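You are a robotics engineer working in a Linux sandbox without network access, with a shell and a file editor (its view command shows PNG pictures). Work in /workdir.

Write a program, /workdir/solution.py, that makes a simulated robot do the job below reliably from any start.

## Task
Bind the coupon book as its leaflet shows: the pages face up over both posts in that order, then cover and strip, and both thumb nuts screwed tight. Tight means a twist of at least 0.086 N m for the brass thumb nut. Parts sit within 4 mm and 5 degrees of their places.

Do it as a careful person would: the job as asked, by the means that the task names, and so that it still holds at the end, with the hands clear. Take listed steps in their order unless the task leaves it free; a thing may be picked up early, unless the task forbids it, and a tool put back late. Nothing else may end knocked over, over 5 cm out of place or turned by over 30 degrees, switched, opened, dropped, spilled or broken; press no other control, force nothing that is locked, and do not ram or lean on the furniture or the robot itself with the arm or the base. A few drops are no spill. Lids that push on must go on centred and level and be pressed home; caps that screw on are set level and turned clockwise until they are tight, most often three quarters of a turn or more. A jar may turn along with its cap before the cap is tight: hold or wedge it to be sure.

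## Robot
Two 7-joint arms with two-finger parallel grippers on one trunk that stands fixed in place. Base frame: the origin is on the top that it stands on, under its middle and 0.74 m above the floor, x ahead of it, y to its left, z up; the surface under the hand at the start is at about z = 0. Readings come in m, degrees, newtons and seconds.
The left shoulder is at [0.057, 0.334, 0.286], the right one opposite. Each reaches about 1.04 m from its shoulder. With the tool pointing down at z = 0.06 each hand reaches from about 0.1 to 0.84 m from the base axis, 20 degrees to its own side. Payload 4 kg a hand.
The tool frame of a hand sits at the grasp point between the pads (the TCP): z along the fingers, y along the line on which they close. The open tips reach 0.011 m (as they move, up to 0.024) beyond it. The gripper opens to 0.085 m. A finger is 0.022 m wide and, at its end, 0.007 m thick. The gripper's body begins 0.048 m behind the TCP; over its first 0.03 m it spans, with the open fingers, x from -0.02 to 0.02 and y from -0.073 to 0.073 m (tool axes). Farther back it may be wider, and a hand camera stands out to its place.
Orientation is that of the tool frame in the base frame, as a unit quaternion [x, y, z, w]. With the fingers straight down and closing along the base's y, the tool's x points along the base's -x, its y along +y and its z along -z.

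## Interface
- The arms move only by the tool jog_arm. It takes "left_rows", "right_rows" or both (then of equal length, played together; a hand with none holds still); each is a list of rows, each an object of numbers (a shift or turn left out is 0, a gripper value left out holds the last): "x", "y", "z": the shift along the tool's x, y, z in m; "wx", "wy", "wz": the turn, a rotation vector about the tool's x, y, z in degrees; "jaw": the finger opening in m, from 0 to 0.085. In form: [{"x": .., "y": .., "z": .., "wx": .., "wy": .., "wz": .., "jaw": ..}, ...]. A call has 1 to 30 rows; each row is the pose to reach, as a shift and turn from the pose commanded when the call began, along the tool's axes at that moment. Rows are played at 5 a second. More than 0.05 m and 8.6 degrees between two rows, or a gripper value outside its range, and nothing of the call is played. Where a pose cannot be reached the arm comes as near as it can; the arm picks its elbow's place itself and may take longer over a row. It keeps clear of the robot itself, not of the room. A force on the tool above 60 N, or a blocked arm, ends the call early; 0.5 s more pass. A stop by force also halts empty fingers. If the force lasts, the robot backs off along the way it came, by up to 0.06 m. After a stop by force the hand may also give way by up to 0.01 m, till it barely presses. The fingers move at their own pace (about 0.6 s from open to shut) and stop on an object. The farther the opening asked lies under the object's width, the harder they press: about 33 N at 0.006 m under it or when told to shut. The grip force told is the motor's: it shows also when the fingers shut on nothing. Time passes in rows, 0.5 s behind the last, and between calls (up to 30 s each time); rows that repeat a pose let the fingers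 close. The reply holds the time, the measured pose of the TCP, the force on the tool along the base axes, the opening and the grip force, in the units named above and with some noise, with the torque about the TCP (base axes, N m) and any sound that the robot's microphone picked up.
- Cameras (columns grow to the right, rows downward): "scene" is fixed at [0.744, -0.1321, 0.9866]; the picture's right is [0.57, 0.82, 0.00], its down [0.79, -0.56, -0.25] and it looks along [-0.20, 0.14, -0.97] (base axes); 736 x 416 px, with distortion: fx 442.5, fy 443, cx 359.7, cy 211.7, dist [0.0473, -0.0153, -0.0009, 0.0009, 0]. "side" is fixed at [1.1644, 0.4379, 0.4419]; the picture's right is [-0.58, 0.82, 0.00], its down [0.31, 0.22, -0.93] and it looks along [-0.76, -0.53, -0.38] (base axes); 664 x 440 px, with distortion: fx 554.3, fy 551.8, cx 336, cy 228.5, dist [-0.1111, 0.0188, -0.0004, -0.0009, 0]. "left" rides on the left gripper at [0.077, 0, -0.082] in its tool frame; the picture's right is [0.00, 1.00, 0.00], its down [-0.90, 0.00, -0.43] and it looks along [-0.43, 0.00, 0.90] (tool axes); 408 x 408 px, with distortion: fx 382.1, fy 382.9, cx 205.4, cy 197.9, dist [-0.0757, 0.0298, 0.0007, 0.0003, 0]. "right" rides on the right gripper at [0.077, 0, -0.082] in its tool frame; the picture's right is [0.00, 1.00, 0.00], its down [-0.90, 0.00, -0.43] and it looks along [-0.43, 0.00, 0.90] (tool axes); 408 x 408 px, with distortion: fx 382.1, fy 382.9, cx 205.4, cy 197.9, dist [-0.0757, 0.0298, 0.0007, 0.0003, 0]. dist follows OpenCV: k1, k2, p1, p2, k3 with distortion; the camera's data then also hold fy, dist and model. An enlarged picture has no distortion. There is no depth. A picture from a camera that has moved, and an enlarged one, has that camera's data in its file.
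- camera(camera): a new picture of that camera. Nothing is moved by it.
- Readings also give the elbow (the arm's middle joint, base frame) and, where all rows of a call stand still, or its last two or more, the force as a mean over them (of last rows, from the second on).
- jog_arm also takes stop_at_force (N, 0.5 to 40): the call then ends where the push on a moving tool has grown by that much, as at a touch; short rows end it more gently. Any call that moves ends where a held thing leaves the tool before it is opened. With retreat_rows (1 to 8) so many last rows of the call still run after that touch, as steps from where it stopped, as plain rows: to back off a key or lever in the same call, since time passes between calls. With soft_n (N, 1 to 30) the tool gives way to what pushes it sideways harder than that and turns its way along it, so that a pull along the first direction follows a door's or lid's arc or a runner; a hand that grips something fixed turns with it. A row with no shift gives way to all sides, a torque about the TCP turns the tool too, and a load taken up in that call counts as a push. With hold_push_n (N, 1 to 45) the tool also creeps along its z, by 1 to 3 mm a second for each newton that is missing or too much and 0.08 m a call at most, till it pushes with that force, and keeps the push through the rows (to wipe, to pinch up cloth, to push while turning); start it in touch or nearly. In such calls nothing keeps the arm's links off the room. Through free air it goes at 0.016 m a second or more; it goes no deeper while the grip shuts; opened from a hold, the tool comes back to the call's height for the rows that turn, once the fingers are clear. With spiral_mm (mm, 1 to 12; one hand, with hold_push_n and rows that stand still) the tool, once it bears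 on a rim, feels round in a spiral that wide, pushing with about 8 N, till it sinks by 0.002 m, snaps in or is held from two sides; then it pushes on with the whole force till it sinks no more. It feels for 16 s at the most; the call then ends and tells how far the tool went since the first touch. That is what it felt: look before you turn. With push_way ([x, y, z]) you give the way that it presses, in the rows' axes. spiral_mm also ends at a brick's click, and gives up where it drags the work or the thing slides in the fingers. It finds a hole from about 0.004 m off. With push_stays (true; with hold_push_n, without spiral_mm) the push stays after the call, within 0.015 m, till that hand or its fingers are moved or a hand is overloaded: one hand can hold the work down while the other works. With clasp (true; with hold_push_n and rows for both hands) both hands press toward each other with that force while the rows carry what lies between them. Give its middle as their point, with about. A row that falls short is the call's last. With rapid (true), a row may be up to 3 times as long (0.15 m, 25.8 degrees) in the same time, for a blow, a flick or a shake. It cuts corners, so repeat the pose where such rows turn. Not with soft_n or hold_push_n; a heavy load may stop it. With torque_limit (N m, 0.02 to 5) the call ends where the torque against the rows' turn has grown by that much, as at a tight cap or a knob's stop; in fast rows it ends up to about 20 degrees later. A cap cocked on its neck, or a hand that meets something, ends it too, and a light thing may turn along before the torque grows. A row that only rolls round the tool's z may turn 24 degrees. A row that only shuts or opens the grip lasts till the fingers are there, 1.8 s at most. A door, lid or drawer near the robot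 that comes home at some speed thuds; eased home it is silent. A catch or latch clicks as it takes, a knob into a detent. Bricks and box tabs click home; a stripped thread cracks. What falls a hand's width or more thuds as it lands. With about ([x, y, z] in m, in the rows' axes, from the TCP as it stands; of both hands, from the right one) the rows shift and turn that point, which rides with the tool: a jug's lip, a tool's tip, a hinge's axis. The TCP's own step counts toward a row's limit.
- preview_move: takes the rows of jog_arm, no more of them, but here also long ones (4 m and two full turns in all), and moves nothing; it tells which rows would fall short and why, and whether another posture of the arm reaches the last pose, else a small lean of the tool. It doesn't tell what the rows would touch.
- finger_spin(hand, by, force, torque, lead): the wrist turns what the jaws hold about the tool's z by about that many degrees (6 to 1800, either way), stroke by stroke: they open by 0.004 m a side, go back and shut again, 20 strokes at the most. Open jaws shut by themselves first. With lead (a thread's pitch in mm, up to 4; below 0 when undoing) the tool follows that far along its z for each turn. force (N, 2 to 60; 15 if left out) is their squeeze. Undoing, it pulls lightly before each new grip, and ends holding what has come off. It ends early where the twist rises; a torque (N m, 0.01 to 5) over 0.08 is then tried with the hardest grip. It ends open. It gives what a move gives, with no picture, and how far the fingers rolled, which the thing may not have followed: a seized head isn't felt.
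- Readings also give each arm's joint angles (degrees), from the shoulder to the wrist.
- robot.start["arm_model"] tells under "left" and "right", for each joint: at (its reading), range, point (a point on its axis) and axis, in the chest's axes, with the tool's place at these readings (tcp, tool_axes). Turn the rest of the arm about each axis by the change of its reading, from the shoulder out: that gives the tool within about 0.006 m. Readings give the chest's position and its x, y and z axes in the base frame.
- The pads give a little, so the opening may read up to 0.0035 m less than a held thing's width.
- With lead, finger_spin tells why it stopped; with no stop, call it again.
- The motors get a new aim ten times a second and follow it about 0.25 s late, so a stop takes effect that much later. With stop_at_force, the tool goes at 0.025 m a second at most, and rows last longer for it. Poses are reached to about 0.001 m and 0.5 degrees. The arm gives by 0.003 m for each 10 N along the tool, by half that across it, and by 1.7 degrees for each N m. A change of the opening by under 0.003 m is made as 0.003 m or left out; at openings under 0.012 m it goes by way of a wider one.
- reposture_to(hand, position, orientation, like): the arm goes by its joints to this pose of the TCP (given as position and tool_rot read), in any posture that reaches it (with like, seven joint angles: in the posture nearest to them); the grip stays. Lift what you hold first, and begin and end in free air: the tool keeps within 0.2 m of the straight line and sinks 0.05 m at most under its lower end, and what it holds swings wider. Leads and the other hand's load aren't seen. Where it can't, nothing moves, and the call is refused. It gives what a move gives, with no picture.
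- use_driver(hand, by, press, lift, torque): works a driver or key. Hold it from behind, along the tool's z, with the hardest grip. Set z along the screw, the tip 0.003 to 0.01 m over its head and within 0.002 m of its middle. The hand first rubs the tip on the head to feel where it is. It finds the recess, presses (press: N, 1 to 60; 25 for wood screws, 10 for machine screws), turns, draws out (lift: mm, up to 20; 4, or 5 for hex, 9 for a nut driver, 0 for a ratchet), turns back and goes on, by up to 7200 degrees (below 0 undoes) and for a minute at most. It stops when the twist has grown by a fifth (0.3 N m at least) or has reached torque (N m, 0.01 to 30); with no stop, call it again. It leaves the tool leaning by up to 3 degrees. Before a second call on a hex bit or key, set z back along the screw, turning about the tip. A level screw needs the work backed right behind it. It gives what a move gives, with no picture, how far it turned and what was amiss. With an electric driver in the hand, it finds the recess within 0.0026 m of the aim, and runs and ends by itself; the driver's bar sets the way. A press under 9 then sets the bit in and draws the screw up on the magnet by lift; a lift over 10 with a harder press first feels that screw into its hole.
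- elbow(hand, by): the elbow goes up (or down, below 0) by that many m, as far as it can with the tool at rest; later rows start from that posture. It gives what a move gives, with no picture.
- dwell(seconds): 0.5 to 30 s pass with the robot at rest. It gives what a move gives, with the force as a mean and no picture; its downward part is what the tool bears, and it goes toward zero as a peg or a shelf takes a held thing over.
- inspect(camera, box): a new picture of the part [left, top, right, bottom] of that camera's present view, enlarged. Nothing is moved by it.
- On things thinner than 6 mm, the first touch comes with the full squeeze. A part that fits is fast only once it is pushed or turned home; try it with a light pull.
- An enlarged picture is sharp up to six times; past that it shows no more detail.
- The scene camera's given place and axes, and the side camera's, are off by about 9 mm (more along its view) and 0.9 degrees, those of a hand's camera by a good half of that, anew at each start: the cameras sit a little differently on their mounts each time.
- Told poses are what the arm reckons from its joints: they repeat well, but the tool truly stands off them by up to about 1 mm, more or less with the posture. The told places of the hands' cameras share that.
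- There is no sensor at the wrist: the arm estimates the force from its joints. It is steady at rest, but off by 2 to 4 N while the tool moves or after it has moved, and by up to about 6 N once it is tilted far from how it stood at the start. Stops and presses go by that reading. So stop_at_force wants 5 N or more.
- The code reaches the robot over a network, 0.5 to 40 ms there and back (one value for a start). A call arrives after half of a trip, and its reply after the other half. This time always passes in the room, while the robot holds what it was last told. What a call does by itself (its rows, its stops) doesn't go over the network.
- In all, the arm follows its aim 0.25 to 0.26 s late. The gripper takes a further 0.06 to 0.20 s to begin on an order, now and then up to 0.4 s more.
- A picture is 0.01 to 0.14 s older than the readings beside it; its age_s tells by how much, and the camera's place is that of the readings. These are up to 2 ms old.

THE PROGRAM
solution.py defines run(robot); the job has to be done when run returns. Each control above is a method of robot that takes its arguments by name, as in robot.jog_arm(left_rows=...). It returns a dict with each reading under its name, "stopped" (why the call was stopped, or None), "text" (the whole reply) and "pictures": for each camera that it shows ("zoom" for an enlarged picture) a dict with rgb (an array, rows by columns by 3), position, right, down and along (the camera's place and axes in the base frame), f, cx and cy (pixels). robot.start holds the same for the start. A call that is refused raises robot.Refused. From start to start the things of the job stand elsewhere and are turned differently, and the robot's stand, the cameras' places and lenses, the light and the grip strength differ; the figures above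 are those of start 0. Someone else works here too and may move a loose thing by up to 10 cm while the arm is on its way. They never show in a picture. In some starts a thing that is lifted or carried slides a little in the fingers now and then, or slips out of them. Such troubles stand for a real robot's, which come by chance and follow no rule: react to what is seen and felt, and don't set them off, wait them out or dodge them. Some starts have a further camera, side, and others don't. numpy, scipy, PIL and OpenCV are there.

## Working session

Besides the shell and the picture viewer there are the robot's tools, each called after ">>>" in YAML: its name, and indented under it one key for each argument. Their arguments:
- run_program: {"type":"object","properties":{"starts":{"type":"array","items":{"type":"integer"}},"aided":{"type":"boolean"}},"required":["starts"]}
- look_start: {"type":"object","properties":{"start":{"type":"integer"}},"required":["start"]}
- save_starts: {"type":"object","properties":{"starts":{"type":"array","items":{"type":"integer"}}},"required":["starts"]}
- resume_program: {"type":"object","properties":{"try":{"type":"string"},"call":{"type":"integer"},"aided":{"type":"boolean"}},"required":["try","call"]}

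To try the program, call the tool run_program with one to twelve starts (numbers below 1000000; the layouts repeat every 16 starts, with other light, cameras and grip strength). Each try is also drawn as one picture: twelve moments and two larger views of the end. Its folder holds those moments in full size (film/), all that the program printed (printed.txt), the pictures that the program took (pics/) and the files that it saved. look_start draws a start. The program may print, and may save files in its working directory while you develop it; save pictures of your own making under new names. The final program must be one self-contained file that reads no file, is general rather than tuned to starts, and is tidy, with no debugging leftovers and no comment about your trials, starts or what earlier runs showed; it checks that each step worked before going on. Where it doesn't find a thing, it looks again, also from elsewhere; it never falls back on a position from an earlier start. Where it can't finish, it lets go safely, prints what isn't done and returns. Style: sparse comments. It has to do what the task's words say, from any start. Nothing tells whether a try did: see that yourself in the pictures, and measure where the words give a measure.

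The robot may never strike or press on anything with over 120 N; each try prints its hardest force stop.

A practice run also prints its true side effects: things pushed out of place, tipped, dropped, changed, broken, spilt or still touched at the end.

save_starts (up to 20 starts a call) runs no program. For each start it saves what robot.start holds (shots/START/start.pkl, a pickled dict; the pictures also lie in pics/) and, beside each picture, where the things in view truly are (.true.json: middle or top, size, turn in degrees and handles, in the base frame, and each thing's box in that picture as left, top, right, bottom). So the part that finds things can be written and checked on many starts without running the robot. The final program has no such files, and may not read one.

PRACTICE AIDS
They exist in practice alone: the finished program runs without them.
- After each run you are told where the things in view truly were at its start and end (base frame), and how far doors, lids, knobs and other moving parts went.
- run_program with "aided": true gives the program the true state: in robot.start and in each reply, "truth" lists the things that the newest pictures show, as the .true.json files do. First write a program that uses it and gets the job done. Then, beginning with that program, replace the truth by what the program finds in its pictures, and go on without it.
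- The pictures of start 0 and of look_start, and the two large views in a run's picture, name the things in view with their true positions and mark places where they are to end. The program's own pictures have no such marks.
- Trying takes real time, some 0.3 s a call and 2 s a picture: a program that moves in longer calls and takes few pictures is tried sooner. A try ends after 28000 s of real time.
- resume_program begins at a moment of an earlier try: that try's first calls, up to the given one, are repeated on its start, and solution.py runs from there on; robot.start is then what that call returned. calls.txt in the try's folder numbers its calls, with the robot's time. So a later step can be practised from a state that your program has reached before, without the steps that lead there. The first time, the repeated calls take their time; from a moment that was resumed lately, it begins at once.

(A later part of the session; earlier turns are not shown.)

>>> run_program:
  starts: [42,24,23,28,29,17]

```text
start 42: the program ran to its end; ended at 1198 s after 735 calls; force stops 0; side effects: none; picture: runs/019_start42/film.png
truly, at the start (base frame, m): purple coupon page middle [0.504, 0.167, 0.019], turned 43.0 degrees; blue coupon page middle [0.379, -0.195, 0.019], turned 48.0 degrees; teal coupon page middle [0.69, 0.116, 0.019], turned 47.0 degrees; green coupon page middle [0.328, -0.01, 0.019], turned 42.0 degrees; yellow coupon page middle [0.622, 0.049, 0.019], turned 42.0 degrees; orange coupon page middle [0.261, -0.077, 0.019], turned 47.0 degrees; red coupon page middle [0.572, 0.235, 0.019], turned 48.0 degrees; cream heart cover middle [0.443, -0.125, 0.02], turned 47.0 degrees; walnut binding strip middle [0.549, -0.141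, 0.013], turned 153.0 degrees; brass thumb nut middle [0.602, -0.035, 0.015], turned -38.0 degrees; brass thumb nut middle [0.606, -0.102, 0.007], turned 42.0 degrees; coupon book leaflet middle [0.222, 0.252, 0.133], turned 44.0 degrees; coupon book back middle [0.453, 0.042, 0.027], turned 45.0 degrees; coupon book board middle [0.474, 0.021, 0.009], turned 45.0 degrees
truly, at the end (base frame, m): purple coupon page middle [0.456, 0.04, 0.013], turned 45.0 degrees; blue coupon page middle [0.455, 0.039, 0.015], turned 45.0 degrees; teal coupon page middle [0.455, 0.04, 0.017], turned 46.0 degrees; green coupon page middle [0.455, 0.039, 0.019], turned 45.0 degrees; yellow coupon page middle [0.455, 0.04, 0.021], turned 46.0 degrees; orange coupon page middle [0.455, 0.04, 0.023], turned 45.0 degrees; red coupon page middle [0.455, 0.039, 0.025], turned 45.0 degrees; cream heart cover middle [0.487, 0.059, 0.023], turned 45.0 degrees; walnut binding strip middle [0.549, -0.141, 0.013], turned 152.0 degrees; brass thumb nut middle [0.602, -0.035, 0.015], turned -38.0 degrees; brass thumb nut middle [0.606, -0.102, 0.007], turned 42.0 degrees; coupon book leaflet middle [0.222, 0.252, 0.133], turned 44.0 degrees; old order card middle [-0.025, 0.548, 0.161], turned 48.0 degrees
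Not done: the strip was not found

start 24: the program ran to its end; ended at 964 s after 603 calls; force stops 0; side effects: none; picture: runs/019_start24/film.png
truly, at the start (base frame, m): purple coupon page middle [0.388, 0.225, 0.019], turned 88.0 degrees; blue coupon page middle [0.555, -0.12, 0.019], turned 93.0 degrees; teal coupon page middle [0.555, 0.32, 0.019], turned 92.0 degrees; green coupon page middle [0.388, -0.025, 0.019], turned 87.0 degrees; yellow coupon page middle [0.555, 0.225, 0.019], turned 87.0 degrees; orange coupon page middle [0.388, -0.12, 0.019], turned 92.0 degrees; red coupon page middle [0.388, 0.32, 0.019], turned 93.0 degrees; cream heart cover middle [0.552, -0.025, 0.02], turned 92.0 degrees; walnut binding strip middle [0.59, 0.046, 0.013], turned -41.0 degrees; brass thumb nut middle [0.529, 0.052, 0.015], turned 95.0 degrees; brass thumb nut middle [0.653, 0.213, 0.006], turned 167.0 degrees; coupon book leaflet middle [0.17, 0.034, 0.133], turned 89.0 degrees; coupon book back middle [0.44, 0.1, 0.027], turned 90.0 degrees; coupon book board middle [0.47, 0.1, 0.009], turned 90.0 degrees
truly, at the end (base frame, m): purple coupon page middle [0.457, 0.1, 0.013], turned 90.0 degrees; blue coupon page middle [0.444, 0.1, 0.015], turned 90.0 degrees; teal coupon page middle [0.444, 0.101, 0.017], turned 90.0 degrees; green coupon page middle [0.444, 0.1, 0.019], turned 90.0 degrees; yellow coupon page middle [0.458, 0.102, 0.021], turned 89.0 degrees; orange coupon page middle [0.389, -0.12, 0.019], turned 92.0 degrees; red coupon page middle [0.389, 0.32, 0.019], turned 93.0 degrees; cream heart cover middle [0.552, -0.025, 0.02], turned 92.0 degrees; walnut binding strip middle [0.59, 0.046, 0.013], turned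 -41.0 degrees; brass thumb nut middle [0.529, 0.052, 0.015], turned 95.0 degrees; brass thumb nut middle [0.653, 0.213, 0.006], turned 167.0 degrees
Not done: the yellow page would not go over the posts

start 23: the program ran to its end; ended at 728 s after 492 calls; force stops 0; side effects: none; picture: runs/019_start23/film.png
truly, at the start (base frame, m): purple coupon page middle [0.328, 0.009, 0.019], turned 133.0 degrees; blue coupon page middle [0.69, -0.116, 0.019], turned 138.0 degrees; teal coupon page middle [0.379, 0.195, 0.019], turned 137.0 degrees; green coupon page middle [0.505, -0.167, 0.019], turned 132.0 degrees; yellow coupon page middle [0.446, 0.127, 0.019], turned 132.0 degrees; orange coupon page middle [0.572, -0.234, 0.019], turned 137.0 degrees; red coupon page middle [0.26, 0.077, 0.019], turned 138.0 degrees; cream heart cover middle [0.62, -0.052, 0.02], turned 137.0 degrees; walnut binding strip middle [0.528, 0.085, 0.013], turned 83.0 degrees; brass thumb nut middle [0.762, -0.12, 0.015], turned -37.0 degrees; brass thumb nut middle [0.573, -0.019, 0.015], turned 95.0 degrees; coupon book back middle [0.453, -0.042, 0.027], turned 135.0 degrees; coupon book board middle [0.474, -0.021, 0.009], turned 135.0 degrees; coupon book leaflet middle [0.26, -0.226, 0.133], turned 133.0 degrees
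truly, at the end (base frame, m): purple coupon page middle [0.455, -0.04, 0.013], turned 135.0 degrees; blue coupon page middle [0.454, -0.04, 0.015], turned 135.0 degrees; teal coupon page middle [0.455, -0.04, 0.017], turned 135.0 degrees; green coupon page middle [0.448, 0.128, 0.019], turned 132.0 degrees; yellow coupon page middle [0.448, 0.126, 0.021], turned 132.0 degrees; orange coupon page middle [0.572, -0.234, 0.019], turned 137.0 degrees; red coupon page middle [0.26, 0.077, 0.019], turned 138.0 degrees; cream heart cover middle [0.62, -0.052, 0.02], turned 137.0 degrees; walnut binding strip middle [0.528, 0.085, 0.013], turned 82.0 degrees; brass thumb nut middle [0.762, -0.12, 0.015], turned -37.0 degrees; brass thumb nut middle [0.573, -0.019, 0.015], turned 94.0 degrees; coupon book leaflet middle [0.26, -0.226, 0.133], turned 133.0 degrees
Not done: the yellow page would not go over the posts

start 28: the program ran to its end; ended at 1301 s after 799 calls; force stops 0; side effects: none; picture: runs/019_start28/film.png
truly, at the start (base frame, m): purple coupon page middle [0.389, 0.025, 0.019], turned 88.0 degrees; blue coupon page middle [0.555, -0.32, 0.019], turned 93.0 degrees; teal coupon page middle [0.556, 0.12, 0.019], turned 92.0 degrees; green coupon page middle [0.388, -0.225, 0.019], turned 87.0 degrees; yellow coupon page middle [0.556, 0.025, 0.019], turned 87.0 degrees; orange coupon page middle [0.388, -0.32, 0.019], turned 92.0 degrees; red coupon page middle [0.389, 0.12, 0.019], turned 93.0 degrees; cream heart cover middle [0.552, -0.225, 0.02], turned 92.0 degrees; walnut binding strip middle [0.617, -0.042, 0.013], turned -8.0 degrees; brass thumb nut middle [0.621, -0.392, 0.015], turned -2.0 degrees; brass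 thumb nut middle [0.543, -0.158, 0.015], turned -108.0 degrees; coupon book back middle [0.44, -0.1, 0.027], turned 90.0 degrees; coupon book board middle [0.47, -0.1, 0.009], turned 90.0 degrees; coupon book leaflet middle [0.176, -0.064, 0.133], turned 90.0 degrees
truly, at the end (base frame, m): purple coupon page middle [0.443, -0.1, 0.013], turned 90.0 degrees; blue coupon page middle [0.443, -0.101, 0.015], turned 90.0 degrees; teal coupon page middle [0.457, -0.114, 0.017], turned 93.0 degrees; green coupon page middle [0.443, -0.099, 0.019], turned 91.0 degrees; yellow coupon page middle [0.443, -0.099, 0.021], turned 91.0 degrees; orange coupon page middle [0.443, -0.1, 0.022], turned 91.0 degrees; red coupon page middle [0.443, -0.1, 0.024], turned 91.0 degrees; cream heart cover middle [0.44, -0.1, 0.027], turned 91.0 degrees; walnut binding strip middle [0.38, -0.101, 0.033], turned 91.0 degrees; brass thumb nut middle [0.621, -0.392, 0.015], turned -2.0 degrees; brass thumb nut middle [0.402, -0.064, 0.016], turned -173.0 degrees
Not done: the nut would not go over the posts

start 29: the program ran to its end; ended at 832 s after 565 calls; force stops 0; side effects: none; picture: runs/019_start29/film.png
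truly, at the start (base frame, m): purple coupon page middle [0.504, 0.167, 0.019], turned 43.0 degrees; blue coupon page middle [0.379, -0.195, 0.019], turned 48.0 degrees; teal coupon page middle [0.69, 0.116, 0.019], turned 47.0 degrees; green coupon page middle [0.328, -0.01, 0.019], turned 42.0 degrees; yellow coupon page middle [0.622, 0.049, 0.019], turned 42.0 degrees; orange coupon page middle [0.261, -0.077, 0.019], turned 47.0 degrees; red coupon page middle [0.572, 0.235, 0.019], turned 48.0 degrees; cream heart cover middle [0.443, -0.125, 0.02], turned 47.0 degrees; walnut binding strip middle [0.515, -0.065, 0.013], turned -123.0 degrees; brass thumb nut middle [0.294, -0.231, 0.015], turned 116.0 degrees; brass thumb nut middle [0.578, -0.081, 0.015], turned 41.0 degrees; coupon book leaflet middle [0.275, 0.237, 0.133], turned 40.0 degrees; coupon book board middle [0.474, 0.021, 0.009], turned 45.0 degrees; coupon book back middle [0.453, 0.042, 0.027], turned 45.0 degrees
truly, at the end (base frame, m): purple coupon page middle [0.456, 0.041, 0.013], turned 45.0 degrees; blue coupon page middle [0.455, 0.04, 0.015], turned 45.0 degrees; teal coupon page middle [0.455, 0.041, 0.017], turned 46.0 degrees; green coupon page middle [0.455, 0.04, 0.019], turned 45.0 degrees; yellow coupon page middle [0.456, 0.04, 0.021], turned 45.0 degrees; orange coupon page middle [0.455, 0.04, 0.023], turned 45.0 degrees; red coupon page middle [0.447, -0.132, 0.019], turned 45.0 degrees; cream heart cover middle [0.443, -0.126, 0.022], turned 47.0 degrees; walnut binding strip middle [0.515, -0.065, 0.013], turned -123.0 degrees; brass thumb nut middle [0.294, -0.231, 0.015], turned 116.0 degrees; brass thumb nut middle [0.578, -0.081, 0.015], turned 41.0 degrees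; coupon book leaflet middle [0.275, 0.237, 0.133], turned 40.0 degrees; old order card middle [-0.025, 0.548, 0.161], turned 48.0 degrees
Not done: the cover would not go over the posts

start 17: the program ran to its end; ended at 1605 s after 1009 calls; force stops 0; side effects: none; picture: runs/019_start17/film.png
truly, at the start (base frame, m): purple coupon page middle [0.504, 0.167, 0.019], turned 43.0 degrees; blue coupon page middle [0.379, -0.195, 0.019], turned 48.0 degrees; teal coupon page middle [0.69, 0.116, 0.019], turned 47.0 degrees; green coupon page middle [0.328, -0.01, 0.019], turned 42.0 degrees; yellow coupon page middle [0.622, 0.049, 0.019], turned 42.0 degrees; orange coupon page middle [0.261, -0.077, 0.019], turned 47.0 degrees; red coupon page middle [0.572, 0.235, 0.019], turned 48.0 degrees; cream heart cover middle [0.443, -0.125, 0.02], turned 47.0 degrees; walnut binding strip middle [0.512, -0.059, 0.013], turned -113.0 degrees; brass thumb nut middle [0.583, -0.002, 0.015], turned 11.0 degrees; brass thumb nut middle [0.576, -0.088, 0.015], turned 144.0 degrees; coupon book leaflet middle [0.233, 0.245, 0.133], turned 45.0 degrees; coupon book back middle [0.453, 0.042, 0.027], turned 45.0 degrees; coupon book board middle [0.474, 0.021, 0.009], turned 45.0 degrees
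truly, at the end (base frame, m): purple coupon page middle [0.455, 0.04, 0.013], turned 45.0 degrees; blue coupon page middle [0.456, 0.039, 0.015], turned 45.0 degrees; teal coupon page middle [0.455, 0.04, 0.017], turned 45.0 degrees; green coupon page middle [0.468, 0.031, 0.019], turned 40.0 degrees; yellow coupon page middle [0.49, 0.004, 0.021], turned 44.0 degrees; orange coupon page middle [0.352, -0.306, 0.01], turned 42.0 degrees; red coupon page middle [0.506, -0.02, 0.023], turned 40.0 degrees; cream heart cover middle [0.514, -0.033, 0.025], turned 40.0 degrees; walnut binding strip middle [0.512, -0.06, 0.013], turned -113.0 degrees; brass thumb nut middle [0.583, -0.002, 0.015], turned 11.0 degrees; brass thumb nut middle [0.576, -0.088, 0.015], turned 144.0 degrees; coupon book leaflet middle [0.233, 0.245, 0.133], turned 45.0 degrees; old order card middle [-0.025, 0.548, 0.161], turned 48.0 degrees
Not done: the strip was not found
```

```bash
cd /workdir; ls; ls dev; wc -l dev/*.py; cat dev/build.sh; cat dev/sum.sh; cat dev/x2.py
```

```text
dev
m_scene0.png
m_scene1.png
mont.py
pics
runs
shots
solution.py
start0
t.png
t2.png
t3.png
base0.py
build.sh
load.py
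mounts.pkl
p1_vision.py
p2_hand.py
p3_task.py
p9_dev.py
stats.py
sum.sh
t_hand.py
t_scene.py
t_small_scene.py
tile.py
x1.py
x2.py
x_resume.py
   37 dev/base0.py
   28 dev/load.py
  445 dev/p1_vision.py
  175 dev/p2_hand.py
  767 dev/p3_task.py
   12 dev/p9_dev.py
   29 dev/stats.py
   41 dev/t_hand.py
   17 dev/t_scene.py
   25 dev/t_small_scene.py
    9 dev/tile.py
   12 dev/x1.py
   21 dev/x2.py
   19 dev/x_resume.py
 1637 total
#!/bin/bash
# build.sh dev [extra] | final
cd /workdir
if [ "$1" = final ]; then cat dev/p1_vision.py dev/p2_hand.py dev/p3_task.py | grep -v '# dev$' > solution.py
else cat dev/p1_vision.py dev/p2_hand.py dev/p3_task.py dev/p9_dev.py $2 > solution.py; fi
python3 -c "import ast;ast.parse(open('solution.py').read())" && wc -l solution.py
#!/bin/bash
# short view of a log
grep -v "^  move.* $\|picture\|  grip.* $\|back view\|^candidate" /workdir/runs/$1/log.txt | sed 's/array//g; s/np.float64//g; s/  */ /g; s/: the force on the tool changed.*/ force/; s/\[ /[/g; s/ \]/]/g' | cut -c1-${2:-170}


_look = Binder.look_at_posts
_count = {}
def _dropping(self, hand, part):
    rng = self.__dict__.setdefault('rng', np.random.default_rng(int(self.robot.start['pictures']['scene']['rgb'].sum()) % 100000))
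    due = self.__dict__.setdefault('due', {PAGES[rng.integers(7)].name: {0}, 'cover': {0}, 'strip': {0}, 'nut': {0, 2}})
    if hand.aim[2, 3] > 0.07 and apart(hand.aim[:2, 3], self.__dict__.get('last', (0, 0))) > -1 and self.__dict__.pop('fresh', False):
        k = _count[part.name] = _count.get(part.name, -1) + 1
        if k in due.get(part.name, ()):
            off = rng.uniform(-1, 1, 2) * [0.008, 0.014]
            note('INJECT drop', part.name, off * 1000)
            hand.move(shift(*(hand.book[:3, :2] @ off)) @ hand.aim)
            hand.grip(part.width + 8 * MM); hand.wait(); hand.move(raised(hand.aim, 0.02)); hand.grip(part.width - 3 * MM)
    return _look(self, hand, part)
Binder.look_at_posts = _dropping
_thread = Binder.thread
def _fresh(self, *a):
    self.fresh = True
    return _thread(self, *a)
Binder.thread = _fresh
```

```bash
cd /workdir; cat dev/p3_task.py
```

```text
# ---------------------------------------------------------------- the job

CARRY = 0.085


class Unfinished(Exception):
    pass


def agreed_mount(views, poses, height):
    """Set the views' mount so that the poses seen in each become one, at the given height."""
    relative = [inverse(view.pose) @ T for view, T in zip(views, poses)]
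    centre = np.mean([T[:2, 3] for T in poses], axis=0)

    def place(x):
        return level(centre + x[6:8], height, heading(poses[0]) + np.degrees(x[8]))

    def misfit(x):
        errors = [untwist(inverse(place(x)) @ view.told @ twist(x[:6]) @ T) for view, T in zip(views, relative)]
        return np.r_[(np.array(errors) * [1, 1, 0.3, 0.02, 0.02, 0.05]).ravel() / (0.3 * MM),
                     x[:3] / (6 * MM), x[3:6] / 0.012]

    x = least_squares(misfit, np.zeros(9), loss='soft_l1', x_scale=0.001).x
    views[0].mount[:] = x[:6]
    return place(x)


def see_back(view, near, span):
    """The back's pose, or None. The jig's blocks are easily taken for its ends, so the posts decide."""
    best, most = None, 0.55
    for _, guess in view.spot(BACK, near[:2, 3], span, BOARD_TOP + BACK.thick / 2):
        guess = guess @ turn('z', 180 * (guess[:2, 0] @ near[:2, 0] < 0))
        for x in (0, 4, -4, 8, -8, 12, -12):
            T, _ = fit(BACK, guess @ shift(x * MM), [view], reaches=(5, 4, 3, 2, 1.5), slack=(5, 10, 10, 1, 1, 15))
            T, met = fit(Posts(), T, [view], reaches=(1.5, 1.5, 1, 0.7, 0.7), slack=(3, 3, 3, 2, 2, 2))
            if met > most:
                best, most = T, met
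            if most > 0.75:
                break
    note('back view', None if best is None else best[:3, 3] * 1000, most)  # dev
    return best


def crossing(views, points):
    """Where the cameras' rays through these points come nearest to each other."""
    a, b = np.zeros((3, 3)), np.zeros(3)
    for view, point in zip(views, points):
        ray = point - view.pose[:3, 3]
        across = np.eye(3) - np.outer(ray, ray) / (ray @ ray)
        a, b = a + across, b + across @ point
    return np.linalg.solve(a + 0.001 * np.eye(3), b + 0.001 * np.mean(points, axis=0))


def fit_small(part, views, centres, yaw):
    """The pose of the strip or a nut that lies anyhow and is seen near these centres, or None."""
    if part is STRIP:
        ways = [turn('z', yaw) @ turn('y', tip) for tip in range(0, 180, 30)]
    else:
        ways = [np.eye(4)] + [turn('z', angle) @ turn('y', 90) for angle in range(0, 180, 30)]
    starts = [shift(*place) @ way for place in (crossing(views, centres), np.mean(centres, axis=0)) for way in ways]
    rough = [fit(part, T, views, reaches=(4, 4, 3, 3, 2.5, 2), slack=(6, 6, 10, 12, 20, 20))[0] for T in starts]
    fits = [fit(part, T, views, reaches=(2.5, 2, 1.5, 1, 0.7), slack=(4, 4, 6, 12, 12, 12)) for T in rough]
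    T, met = max(fits, key=lambda pair: pair[1])
    note('fit', part.name, T[:3, 3] * 1000, heading(T, 1), lean(T), np.array([m for _, m in fits]))  # dev
    if met < (0.6 if part is STRIP else 0.45) or not 2 * MM < T[2, 3] < 50 * MM:
        return None
    return T @ FLIP if T[2, 2] < 0 else T


def bore_shade(view, T):
    """How bright the middle of the nut's end that faces the camera is, against the ring around it."""
    end = np.sign(apply(inverse(T), view.pose[:3, 3])[2]) * NUT_BODY / 2
    rings = np.array([view.project(apply(T, at_height(circle(0, 0, r * MM, 24), end))) for r in (1.2, 4.4)])
    inner, outer = view.sample(view.rgb, rings)[..., 1] + 4
    return float(np.median(inner / outer))


class Binder:
    def __init__(self, robot):
        self.robot = robot
        self.hands = [Hand(robot, 'left'), Hand(robot, 'right')]
        self.book = None
        self.stack = BOARD_TOP + BACK.thick
        self.scene_error = np.zeros(2)
        self.scene_views, self.loose, self.homes = [], [], {}
        self.top, self.carried, self.book_checked = BACK, None, False

    # ---- getting about

    def unfold(self, hand):
        """Turn the wrist over, so that it can roll far both ways from how it works."""
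        hand.lift(HIGH + 0.02)
        for goal in (hand.rest, shift(0.08, -0.06 * hand.side, 0.03) @ hand.rest, raised(hand.rest, 0.08)):
            try:
                hand.call('reposture_to', position=goal[:3, 3].tolist(), like=[-45, 15, -45, 85, -160, -85, -15],
                          orientation=Rotation.from_matrix(goal[:3, :3]).as_quat().tolist())
            except self.robot.Refused:
                continue
            if not hand.folded():
                hand.parked = hand.move(hand.rest)
                return
        raise Unfinished(f'the {hand.name} arm could not take its working posture')

    def gate(self, z):
        """Over the book, where a hand can rise and sink clear of the leaflet."""
        return upright(apply(self.book, [-0.03, 0, 0]), z, heading(self.book))

    def park(self, hand):
        if not hand.parked:
            hand.lift(CARRY)
            hand.parked = hand.move(self.gate(0.2), self.gate(HIGH - 0.03), hand.rest, jaw=0.085, step=48 * MM)
        if not hand.parked or hand.folded():
            self.unfold(hand)

    def travel(self, hand, goal, jaw=None):
        """Bring the hand to goal over the top of everything on the board."""
        for other in self.hands:
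            if other is not hand or hand.folded() and hand.squeeze < 5:
                self.park(other)
        if hand.parked:
            hand.parked = False
            hand.move(self.gate(HIGH - 0.03), self.gate(0.2), step=48 * MM)
        up = [raised(T, CARRY - T[2, 3]) for T in (hand.aim, goal) if T[2, 3] < CARRY - MM]
        return hand.move(*up, goal, jaw=jaw, step=25 * MM if hand.squeeze > 5 else 40 * MM)

    def nearest_hand(self, T):
        def cost(hand):
            reach = apart(T[:2, 3], hand.shoulder)
            return reach + ramp(reach, 0.7, 0.76) - 0.04 * (not hand.parked) + 0.06 * hand.misses

        return min(self.hands, key=cost)

    def obstacles(self, beside):
        """Boxes that the hand keeps off, as (pose, half sizes)."""
        book = level(self.book[:2, 3], 0, heading(self.book))
        boxes = [(book, (1, 1, 0)), (book @ shift(-0.03), (0.17, 0.4, BOARD_TOP)), (book, (0.079, 0.037, JIG_TOP)),
                 (book, (0.077, 0.033, self.stack)), (book @ shift(HOLE_X), (8 * MM, 0.027, self.stack + STRIP.thick)),
                 (book @ shift(0.15) @ turn('y', 27) @ shift(0.1, 0, 0.15), (0.1, 0.35, 0.16))]
        boxes += [(book @ shift(*hole), (NUT_RADIUS, NUT_RADIUS, 0.055)) for hole in BACK.holes]
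        boxes += [(level(T[:2, 3], 0, heading(T)), (0.045, 0.021, BATTEN_TOP)) for T in self.homes.values()]
        boxes += [(shift(*xy), (9 * MM, 9 * MM, BOARD_TOP + 15 * MM)) for xy in self.loose if apart(xy, beside) > 14 * MM]
        return boxes

    def clearance(self, T, jaws, beside):
        """The least distance between the hand at T and the things round the part at beside."""
        body = [[x, y, -0.048] for x in (-0.02, 0.02) for y in (-0.073, 0, 0.073)]
        body += [[x, y, z] for x, z in ((0.06, -0.08), (0.1, -0.07), (0.11, -0.095)) for y in (-0.03, 0.03)]
        body += [[*xy, z] for xy in circle(0, 0, 0.05, 8) for z in (-0.15, -0.23, -0.33)]
        body += [[x, y * (max(jaws) / 2 + 0.02), -0.01] for x in (-0.013, 0.013) for y in (-1, 1)]
        points = np.vstack([apply(T, body)] + [fingertips(T, jaw) for jaw in jaws])
        least = np.inf
        for box, half in self.obstacles(beside):
            local = apply(inverse(box), points)
            out = abs(local) - half
            # Only a box's top counts, and standing just above it is no fault.
            above = local[:, 2] - half[2]
            out[:, 2] = above + 6 * MM * (above > 0)
            least = min(least, out.max(1).min())
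        return least

    # ---- finding

    def scene(self, point=None, size=None):
        for hand in self.hands:
            self.park(hand)
        lens = self.robot.start['pictures']['scene']
        box = [0, 0, *lens['rgb'].shape[1::-1]]
        if point is not None:
            box = zoom_box(lens, apply(inverse(View(lens).pose), point), size)
        picture = self.robot.inspect(camera='scene', box=box)['pictures']['zoom']
        keep_picture(None, picture)  # dev
        view = View(picture)
        view.told = shift(*-self.scene_error) @ view.told
        return view

    def workspace(self, points):
        """The board and the table round it, without the leaflet and the floor."""
        x, y, _ = np.moveaxis(apply(inverse(self.book), points), -1, 0)
        return (x > -0.235) & (x < 0.15) & (abs(y) < 0.55)

    def find_book(self):
        view = self.scene()
        for _, T in view.spot(BACK, (0.45, 0), 0.45, self.stack, count=3, cell=4 * MM):
            pages = [view.spot(page, T[:2, 3], 0.35, BATTEN_TOP, cell=4 * MM) for page in PAGES[:3]]
            if sum(found[0][1][:2, 0] @ T[:2, 0] for found in pages if found) < 0:
                T = T @ turn('z', 180)
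            self.book = T
            if all(self.calibrate(hand) for hand in sorted(self.hands, key=lambda hand: hand.side)):
                self.scene_error = T[:2, 3] - self.book[:2, 3]
                view.told = shift(*-self.scene_error) @ view.told
                self.scene_views = [view]
                return
        raise Unfinished('the back with its posts was not found')

    def calibrate(self, hand):
        """Look at the back from several sides: this gives the camera's true place, and the posts'."""
        height = BOARD_TOP + BACK.thick / 2
        book, views, poses = self.book, [], []
        for x, y, z, roll in ((0, 0, 0.14, 0), (0, 0, 0.11, 80), (0, 0, 0.11, -80), (-0.01, 0.04, 0.11, 0),
                              (0.008, 0, 0.07, 0)):
            goal = upright(apply(book, [x, y, 0]), z, heading(book))
            roll = np.clip(hand.roll(goal) + roll, -130, 170) - hand.roll(goal)
            self.travel(hand, goal @ turn('z', hand.side * roll), jaw=0.085)
            view = hand.look()
            T = see_back(view, book, 0.07 if views else 0.12)
            if T is not None:
                views.append(view)
                poses.append(T)
                book = level(T[:2, 3], height, heading(T)) if len(views) == 1 else book
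        if len(views) < 4:
            return False
        T = agreed_mount(views, poses, height)
        T, met = fit(Posts(), T, views, reaches=(1.5, 1, 0.7, 0.7, 0.5), slack=(5, 5, 0.05, 0.1, 0.1, 5), calibrate=True)
        note('mount', hand.name, hand.mount[:3] * 1000, np.degrees(hand.mount[3:]), T[:3, 3] * 1000, heading(T), met)  # dev
        self.book = hand.book = level(T[:2, 3], height, heading(T))
        return met > 0.55

    def follow_book(self, hand):
        """The board is loose: look whether the book still lies where it did."""
        self.travel(hand, self.gate(0.13), jaw=0.085)
        view = hand.look()
        if self.top is BACK:
            T = see_back(view, self.book, 0.12)
        else:
            T = self.fit_sheet(self.top, view, self.book[:2, 3], 0.12, self.stack - self.top.thick / 2)
        note('book', None if T is None else ((T - hand.book)[:2, 3] * 1000, heading(inverse(hand.book) @ T)))  # dev
        self.book_checked = T is not None
        if T is not None and apart(apply(T, [HOLE_X, 0, 0]), apply(hand.book, [HOLE_X, 0, 0])) > 2 * MM:
            self.book = level(T[:2, 3], self.book[2, 3], heading(T))
            for either in self.hands:
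                either.book = self.book

    def candidates(self, part, fresh):
        """Where the scene camera sees something like the part, best first."""
        small = part in SMALL
        spots = [apply(self.book, [-0.04, y, 0]) for y in ((0, -0.3, 0.3) if small else (0,))]
        if fresh or len(self.scene_views) != len(spots):
            self.scene_views = [self.scene(spot, 0.42 if small else 1.0) for spot in spots]
        found = []
        for view, spot in zip(self.scene_views, spots):
            found += view.spot(part, spot, 0.26 if small else 0.5, 0.016, self.workspace, count=4,
                               cell=None if small else 4 * MM)
        places = []
        for score, T in sorted(found, key=lambda pair: 0.6 * (part is NUT and self.by_post(pair[1], 0.022)) - pair[0]):
            if all(apart(T[:2, 3], other[:2, 3]) > 16 * MM for other in places):
                places.append(T)
                note('candidate', part.name, round(score, 2), T[:3, 3] * 1000, heading(T))  # dev
        return places

    def find(self, part, near=None):
        """The hand that is over the part, and the part's pose as that hand sees it."""
        measure = self.measure_small if part in SMALL else self.measure_sheet
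        if near is not None:
            hand = self.nearest_hand(near)
            T = measure(hand, part, near, 0.08)
            if T is not None:
                return hand, T
        for fresh in (near is not None or part in SMALL, True):
            places = self.candidates(part, fresh)
            if part in SMALL:
                self.loose = [T[:2, 3] for T in (places if part is NUT else self.candidates(NUT, False))[:2]]
            for guess in places[:4 if fresh else 1]:
                hand = self.nearest_hand(guess)
                T = measure(hand, part, guess, 0.05)
                if T is not None:
                    return hand, T
        for y in (0, 0.13, -0.13, 0.26, -0.26, 0.39, -0.39):
            for x in (0.05, -0.05, -0.16):
                guess = self.book @ shift(x, y)
                hand = self.nearest_hand(guess)
                T = measure(hand, part, guess, 0.09)
                if T is not None:
                    return hand, T
        raise Unfinished(f'the {part.name} was not found')

    def hover(self, hand, xy, z, yaw):
        """A pose above xy, drawn in to where the arm reaches."""
        out = np.asarray(xy[:2]) - hand.shoulder
        return upright(hand.shoulder + out * min(1, 0.7 / np.linalg.norm(out)), z, yaw)

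    def fit_sheet(self, part, view, centre, span, height=BATTEN_TOP):
        best, most = None, 0.5
        for _, guess in view.spot(part, centre, span, height, self.workspace):
            other_way = guess @ shift(2 * part.mark[:, 0].mean()) @ turn('z', 180)
            for start, dz in itertools.product((guess, other_way), (0, -9 * MM, 12 * MM)):
                T, _ = fit(part, view.slide(start, height + dz), [view], reaches=(8, 7, 6, 5, 4, 3), slack=[14] * 6)
                T, met = fit(part, T, [view], reaches=(4, 3, 2, 1.5, 1, 0.7), slack=[10] * 6)
                note('sheet', part.name, T[:3, 3] * 1000, heading(T), lean(T), met)  # dev
                if met > most:
                    best, most = T, met
                if most > 0.75:
                    break
        return best

    def measure_sheet(self, hand, part, guess, span):
        for _ in range(2):
            self.travel(hand, self.hover(hand, guess[:2, 3], 0.13, heading(guess)), jaw=0.085)
            view = hand.look()
< truncated lines 301-476 >
...nd.
                wrist = tip / 60 * abs(abs(wrap(yaw - hand.bearing(G))) - 105) / 30
                crowding = 8 * ramp(-room_hand, -7 * MM, 0) + 4 * ramp(-room, -0.06, -0.03)
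                options.append((hand.strain(G) + wrist + crowding, G, spot))
        options.sort(key=lambda option: option[0])
        for _, G, spot in options[:16]:
            over = upright(G[:2, 3], CARRY, heading(G, 1) + 90)
            above = raised(G, 35 * MM)
            note('lay', _, G[:3, 3] * 1000, heading(over), hand.roll(G))  # dev
            if not self.travel(hand, over):
                if not hand.holds(width):
                    break
                continue
            if not hand.reaches(raised(G, 60 * MM), G):
                continue
            if hand.move(raised(G, 60 * MM), above, raised(G, 12 * MM), step=25 * MM):
                hand.wait()
                hand.feel(raised(G, -6 * MM), force=7, step=2 * MM)
                hand.move(raised(hand.aim, 0.4 * MM))
                hand.grip(width + 8 * MM)
                hand.move(hand.aim @ shift(z=-25 * MM), raised(G, 70 * MM), over, step=25 * MM)
                return level(spot, 0, heading(self.book))
            hand.move(raised(G, 70 * MM), over)
            if not hand.holds(width):
                break
        if hand.holds(width):
            if tip:
                return self.lay_down(hand, part, held)
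            raise Unfinished(f'no place was found to put the {part.name} down')
        return level(hand.pose[:2, 3], 0, heading(self.book))

    # ---- binding

    def sight_posts(self, hand, view, posts):
        """The posts' tips as this view has them, for the back has some play in its jig. None if they don't show."""
        ends, best, most = Posts(posts), None, 0.55
        for x, y in sorted(itertools.product(range(-3, 4), repeat=2), key=np.linalg.norm):
            T, met = fit(ends, hand.book @ shift(x * MM, y * MM), [view], reaches=(1.5, 1.2, 1, 0.7, 0.5, 0.4),
                         slack=(1.5, 1.5, 0.7, 0.3, 0.1, 1))
            if met > most:
                best, most = T, met
            if most > 0.72:
                break
        note('posts', None if best is None else (apply(inverse(hand.book), apply(best, ends.tips)) - ends.tips).ravel() * 1000, most, (x, y))  # dev
        return None if best is None else apply(best, ends.tips)

    def look_at_posts(self, hand, part):
        close = hand.look(apply(hand.book, Posts().tips).mean(0), 0.08)
        return [close] if part in SMALL else [close, hand.look(settled=True)]

    def over(self, hand, part, held, tips, gap):
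        """The tool's pose that holds the part level, its holes this far above the tips."""
        T = level(tips.mean(0), tips[:, 2].mean() + part.thick / 2 + gap, heading(hand.book))
        if part is NUT:
            return T @ turn('z', -90 - heading(inverse(held), 1)) @ inverse(held)
        T = level(T[:2, 3], T[2, 3], np.degrees(np.arctan2(*(tips[1] - tips[0])[1::-1])) - 90)
        G = T @ shift(-part.holes[0, 0]) @ inverse(held)
        return T @ turn('z', 180) @ inverse(held) if part is STRIP and G[:2, 0] @ T[:2, 0] < 0 else G

    def align(self, hand, part, held, posts):
        """Sight the held part and the posts together, and come down to just above them.

        Gives the part's pose in the tool's frame, the posts' tips and the tool's pose at first touch.
        """
        expected = apply(hand.book, Posts(posts).tips)
        aside = shift(*(-12 * MM * hand.book[:3, 0]))
        for _ in range(4):
            if not self.travel(hand, aside @ self.over(hand, part, held, expected, 14 * MM)):
                return None
            views = self.look_at_posts(hand, part)
            before, held = held, self.held_pose(hand, part, held, views)
            if held is None or lean(held @ FLIP) > 30:
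                return None
            self.carried = hand, part, held
            change = untwist(inverse(before) @ held)
            if np.linalg.norm(change[:3]) < 3 * MM and np.linalg.norm(change[3:5]) < 0.05:
                break
        tips = self.sight_posts(hand, views[0], posts)
        if tips is None and not self.book_checked:
            return None
        tips = expected if tips is None else tips
        hand.book = shift(*(tips - expected).mean(0)[:2]) @ hand.book
        touch = self.over(hand, part, held, tips, 0)
        for gap in (8, 5, 2.5):
            hand.anchor()
            if not hand.move(raised(touch, gap * MM), step=5 * MM):
                return None
        hand.anchor()
        return held, tips, touch

    def thread(self, hand, part, held, posts):
        """Lower the held part over the posts, and let go if it is over them."""
        # A nut that has missed is tipped in the fingers, and has to be taken anew.
        lower, goes = (self.lower_nut, 1) if part is NUT else (self.lower_plate, 3)
        for _ in range(goes):
            aligned = self.align(hand, part, held, posts)
            if aligned is None:
                return
            held, tips, touch = aligned
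            if lower(hand, part, held, tips, touch):
                self.let_go(hand, part.width + 10 * MM)
                return
            hand.move(raised(touch, 10 * MM), step=8 * MM)

    def lower_plate(self, hand, part, held, tips, touch):
        top = tips[:, 2].mean()
        room = fingertips(touch, part.width)[:, 2].min() - max(self.stack, JIG_TOP) - MM
        hand.feel(raised(touch, 0.7 * MM), raised(touch, -min(top - self.stack - 0.5 * MM, room)), force=7, step=2.5 * MM)
        held = self.held_pose(hand, part, held, [hand.look_at(part, shift(*tips.mean(0)), 0.08)])
        if held is None:
            return False
        holes = apply(hand.pose @ held, part.holes)
        sunk = top - holes[:, 2].max() + part.thick / 2
        note('sunk', sunk * 1000, 'holes', (holes.mean(0) - tips.mean(0))[:2] * 1000)  # dev
        return sunk > 2.2 * MM and apart(holes.mean(0), tips.mean(0)) < 2.5 * MM

    def lower_nut(self, hand, part, held, tips, touch):
        """Over its post the nut sinks about 3 mm, and the thread takes hold of it."""
        hand.feel(raised(touch, 0.7 * MM), raised(touch, -7 * MM), force=7, step=1.5 * MM)
        sunk = touch[2, 3] - hand.pose[2, 3]
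        note('sunk', sunk * 1000)  # dev
        if not hand.holds(part.width):
            return False
        if 2 * MM < sunk < 3.6 * MM:
            return True
        # A light pull tells: if the nut has caught, the book comes along.
        pressed, heights = hand.aim, []
        for goal in (pressed, raised(pressed, 4 * MM)):
            hand.move(goal, step=2 * MM)
            strip = self.sight_strip(hand, self.look_at_posts(hand, part)[0], (0.7, 0.7, 4, 3, 2, 0.7))
            heights.append(apply(strip, apply(inverse(self.strip_seat(hand)), tips))[0, 2])
        note('pull', (heights[1] - heights[0]) * 1000)  # dev
        caught = heights[1] - heights[0] > 1.7 * MM
        if caught:
            hand.move(pressed, step=2 * MM)
        return caught

    def strip_seat(self, hand):
        return level(apply(hand.book, [HOLE_X, 0, 0]), self.stack + STRIP.thick / 2, heading(hand.book))

    def sight_strip(self, hand, view, slack):
        """The pose of the strip on the posts."""
        seat = self.strip_seat(hand)
        fits = [fit(STRIP, raised(seat, dz * MM), [view], reaches=(2, 1.5, 1, 0.7, 0.5), slack=slack) for dz in (0, 2, 4)]
        T, met = max(fits, key=lambda pair: pair[1])
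        note('strip on posts', (T - seat)[:3, 3] * 1000, lean(T), np.array([m for _, m in fits]))  # dev
        return T if met > 0.25 else seat

    def seated(self, hand, part):
        """Look at the plate on the posts, and press it down if it hangs."""
        seat = hand.book @ shift(HOLE_X if part is STRIP else 0)
        seat[2, 3] = self.stack + part.thick / 2
        for _ in range(3):
            self.travel(hand, upright(apply(hand.book, [0.03, 0, 0]), CARRY, heading(seat)), jaw=0.085)
            view = hand.look_at(part, seat)
            fits = [fit(part, raised(seat, dz * MM), [view], reaches=(2.5, 2, 1.5, 1, 0.7, 0.5), slack=(3, 3, 5, 5, 5, 3))
                    for dz in (0, 4, 8)]
            T, met = max(fits, key=lambda pair: pair[1])
            off = apply(inverse(seat), apply(T, part.holes)) - part.holes
            note('seated', part.name, off.ravel() * 1000, heading(inverse(seat) @ T), lean(T), np.array([m for _, m in fits]), shows(part, view, T))  # dev
            if met < 0.4 or abs(off[:, :2]).max() > 2.5 * MM or not shows(part, view, T):
                return False
            if off[:, 2].max() < 1.8 * MM and lean(T) < 3:
                return True
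            spot = apply(hand.book, [HOLE_X - (0 if part is STRIP else 0.016), 0, 0])
            press = upright(spot, self.stack + part.thick + tip_reach(0), heading(seat))
            self.travel(hand, raised(press, 25 * MM), jaw=0.0)
            hand.feel(raised(press, -2 * MM), force=8)
            hand.move(raised(press, 25 * MM))
        return False

    def nut_gap(self, hand, post):
        """How far the nut on this post stands above the strip, or None if there is none."""
        seat = level(apply(hand.book, BACK.holes[post]), self.stack + STRIP.thick + NUT_HEIGHT / 2, 0)
        self.travel(hand, upright(apply(hand.book, [HOLE_X, 0, 0]), CARRY + 10 * MM, heading(hand.book)), jaw=0.085)
        view = hand.look(raised(self.strip_seat(hand), 5 * MM)[:3, 3], 0.08)
        strip = self.sight_strip(hand, view, (1.5, 1.5, 1.5, 0.5, 0.5, 1))
        seat = shift(*(strip - self.strip_seat(hand))[:3, 3]) @ seat
        fits = [fit(NUT, raised(seat, dz * MM), [view], reaches=(2, 1.5, 1, 0.7, 0.5), slack=(0.7, 0.7, 3, 2, 2, 1))
                for dz in (0, 2, 4, 7)]
        T, met = max(fits, key=lambda pair: pair[1])
        note('nut on post', post, (T - seat)[:3, 3] * 1000, lean(T), np.array([m for _, m in fits]))  # dev
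        return T[2, 3] - seat[2, 3] if met > 0.45 and apart(T[:2, 3], seat[:2, 3]) < 2.5 * MM else None

    def spin(self, hand, post, by, torque):
        """Turn the nut on this post. True if its twist rose to the torque."""
        G = upright(apply(hand.book, BACK.holes[post]), self.stack + STRIP.thick + 4 * MM + tip_reach(NUT.width), 0)
        roll = 50 - 80 * hand.side * np.sign(by)
        G = G @ turn('z', hand.side * (roll - hand.roll(G)))
        if apart(hand.aim[:2, 3], G[:2, 3]) > 4 * MM or hand.aim[2, 3] > G[2, 3] + 10 * MM:
            self.travel(hand, raised(G, 22 * MM), jaw=NUT.width + 10 * MM)
            hand.anchor()
            if not hand.feel(raised(G, 16 * MM), G):
                hand.move(raised(G, 22 * MM))
                return False
        else:
            hand.unwind(roll)
            hand.move(G)
        hand.anchor()
        hand.move(G)
        reply = hand.call('finger_spin', by=by, force=15, torque=torque, lead=0.8 * np.sign(by))
        note('spin', by, torque, reply.get('fingers rolled'), reply['stopped'], hand.pose[:3, 3] * 1000, lean(hand.pose @ FLIP), reply[hand.name + '_joint angles'], reply['time_s'])  # dev
        hand.unwind(np.clip(hand.wound(), -100, 180))
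        return 'twist' in (reply['stopped'] or '')

    def tighten(self, hand, post):
        """Run the nut down and tighten it. False if it is not on the post."""
        jammed = False
        for _ in range(3):
            if self.nut_gap(hand, post) is None:
                return False
            if jammed:
                self.spin(hand, post, -200, 0.25)
            stopped = any(self.spin(hand, post, 720, 0.12) for _ in range(4))
            if stopped:
                self.spin(hand, post, 60, 0.16)
            gap = self.nut_gap(hand, post)
            jammed = stopped and gap is not None and gap > 2.5 * MM
            if stopped and gap is not None and not jammed:
                return True
        raise Unfinished('a thumb nut would not screw tight')

    def fetch(self, part, near, attempt):
        """Pick the part up lying level, standing it up first if need be. Gives (hand, held, place)."""
        for _ in range(5):
            hand, T = self.find(part, near)
            if part not in SMALL and abs(T[2, 3] - BATTEN_TOP - part.thick / 2) < 1.5 * MM and lean(T) < 2:
                self.homes[part] = T
            held = self.pick(hand, part, T, attempt)
            if held is None or part not in SMALL or lean(T) < (20 if part is NUT else 15):
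                return hand, held, T
            near = self.lay_down(hand, part, held, float(np.clip(lean(T) - (28 if part is NUT else 40), 0, 62)))
        return hand, None, near

    def bind(self, part, posts):
        """Put the part on the posts, trying again wherever it has got to. Gives the hand that did it."""
        near, self.book_checked = None, False
        for hand in self.hands:
            hand.misses = 0
        for attempt in range(12):
            hand, held, near = self.fetch(part, near, attempt)
            if held is None:
                hand.misses += 1
                continue
            self.thread(hand, part, held, posts)
            if hand.holds(part.width):
                hand.lift(CARRY)
                near = self.lay_down(*self.carried)
            else:
                near = level(apply(hand.pose, held[:3, 3]), 0, heading(self.book))
                if self.tighten(hand, *posts) if part is NUT else self.seated(hand, part):
                    return hand
            self.follow_book(hand)
        raise Unfinished(f'the {part.name} would not go over the posts')

    def run(self):
        for hand in self.hands:
            self.unfold(hand)
        self.find_book()
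        for sheet in PAGES + [COVER]:
            self.bind(sheet, [0, 1])
            self.top, self.stack = sheet, self.stack + sheet.thick
        self.bind(STRIP, [0, 1])
        self.bind(NUT, [0])
        hand = self.bind(NUT, [1])
        if not self.spin(hand, 0, 90, 0.12):
            self.tighten(hand, 0)

    def withdraw(self):
        """Put down what is still held, and take both hands away."""
        if self.carried and self.carried[0].holds(self.carried[1].width):
            self.carried[0].lift(CARRY)
            self.lay_down(*self.carried)
        for hand in self.hands if self.book is not None else ():
            self.park(hand)


def shows(part, view, T):
    """Whether the part's colour is seen where it is thought to lie."""
    xs = (-3, 3) if part is STRIP else (40, 44, 48)
    points = [[x * MM, y * MM, part.thick / 2] for x in xs for y in (-10, -5, 0, 5, 10)]
    hsv = cv2.cvtColor(view.sample(view.rgb, view.project(apply(T, points))[None]) / 255, cv2.COLOR_RGB2HSV)
    return np.median(part.layers(hsv)[1 if part is COVER else 0]) > 0.25


def run(robot):
    binder = Binder(robot)
    for step in (binder.run, binder.withdraw):
        try:
            step()
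        except (Unfinished, robot.Refused) as trouble:
            print('Not done:', trouble)
```

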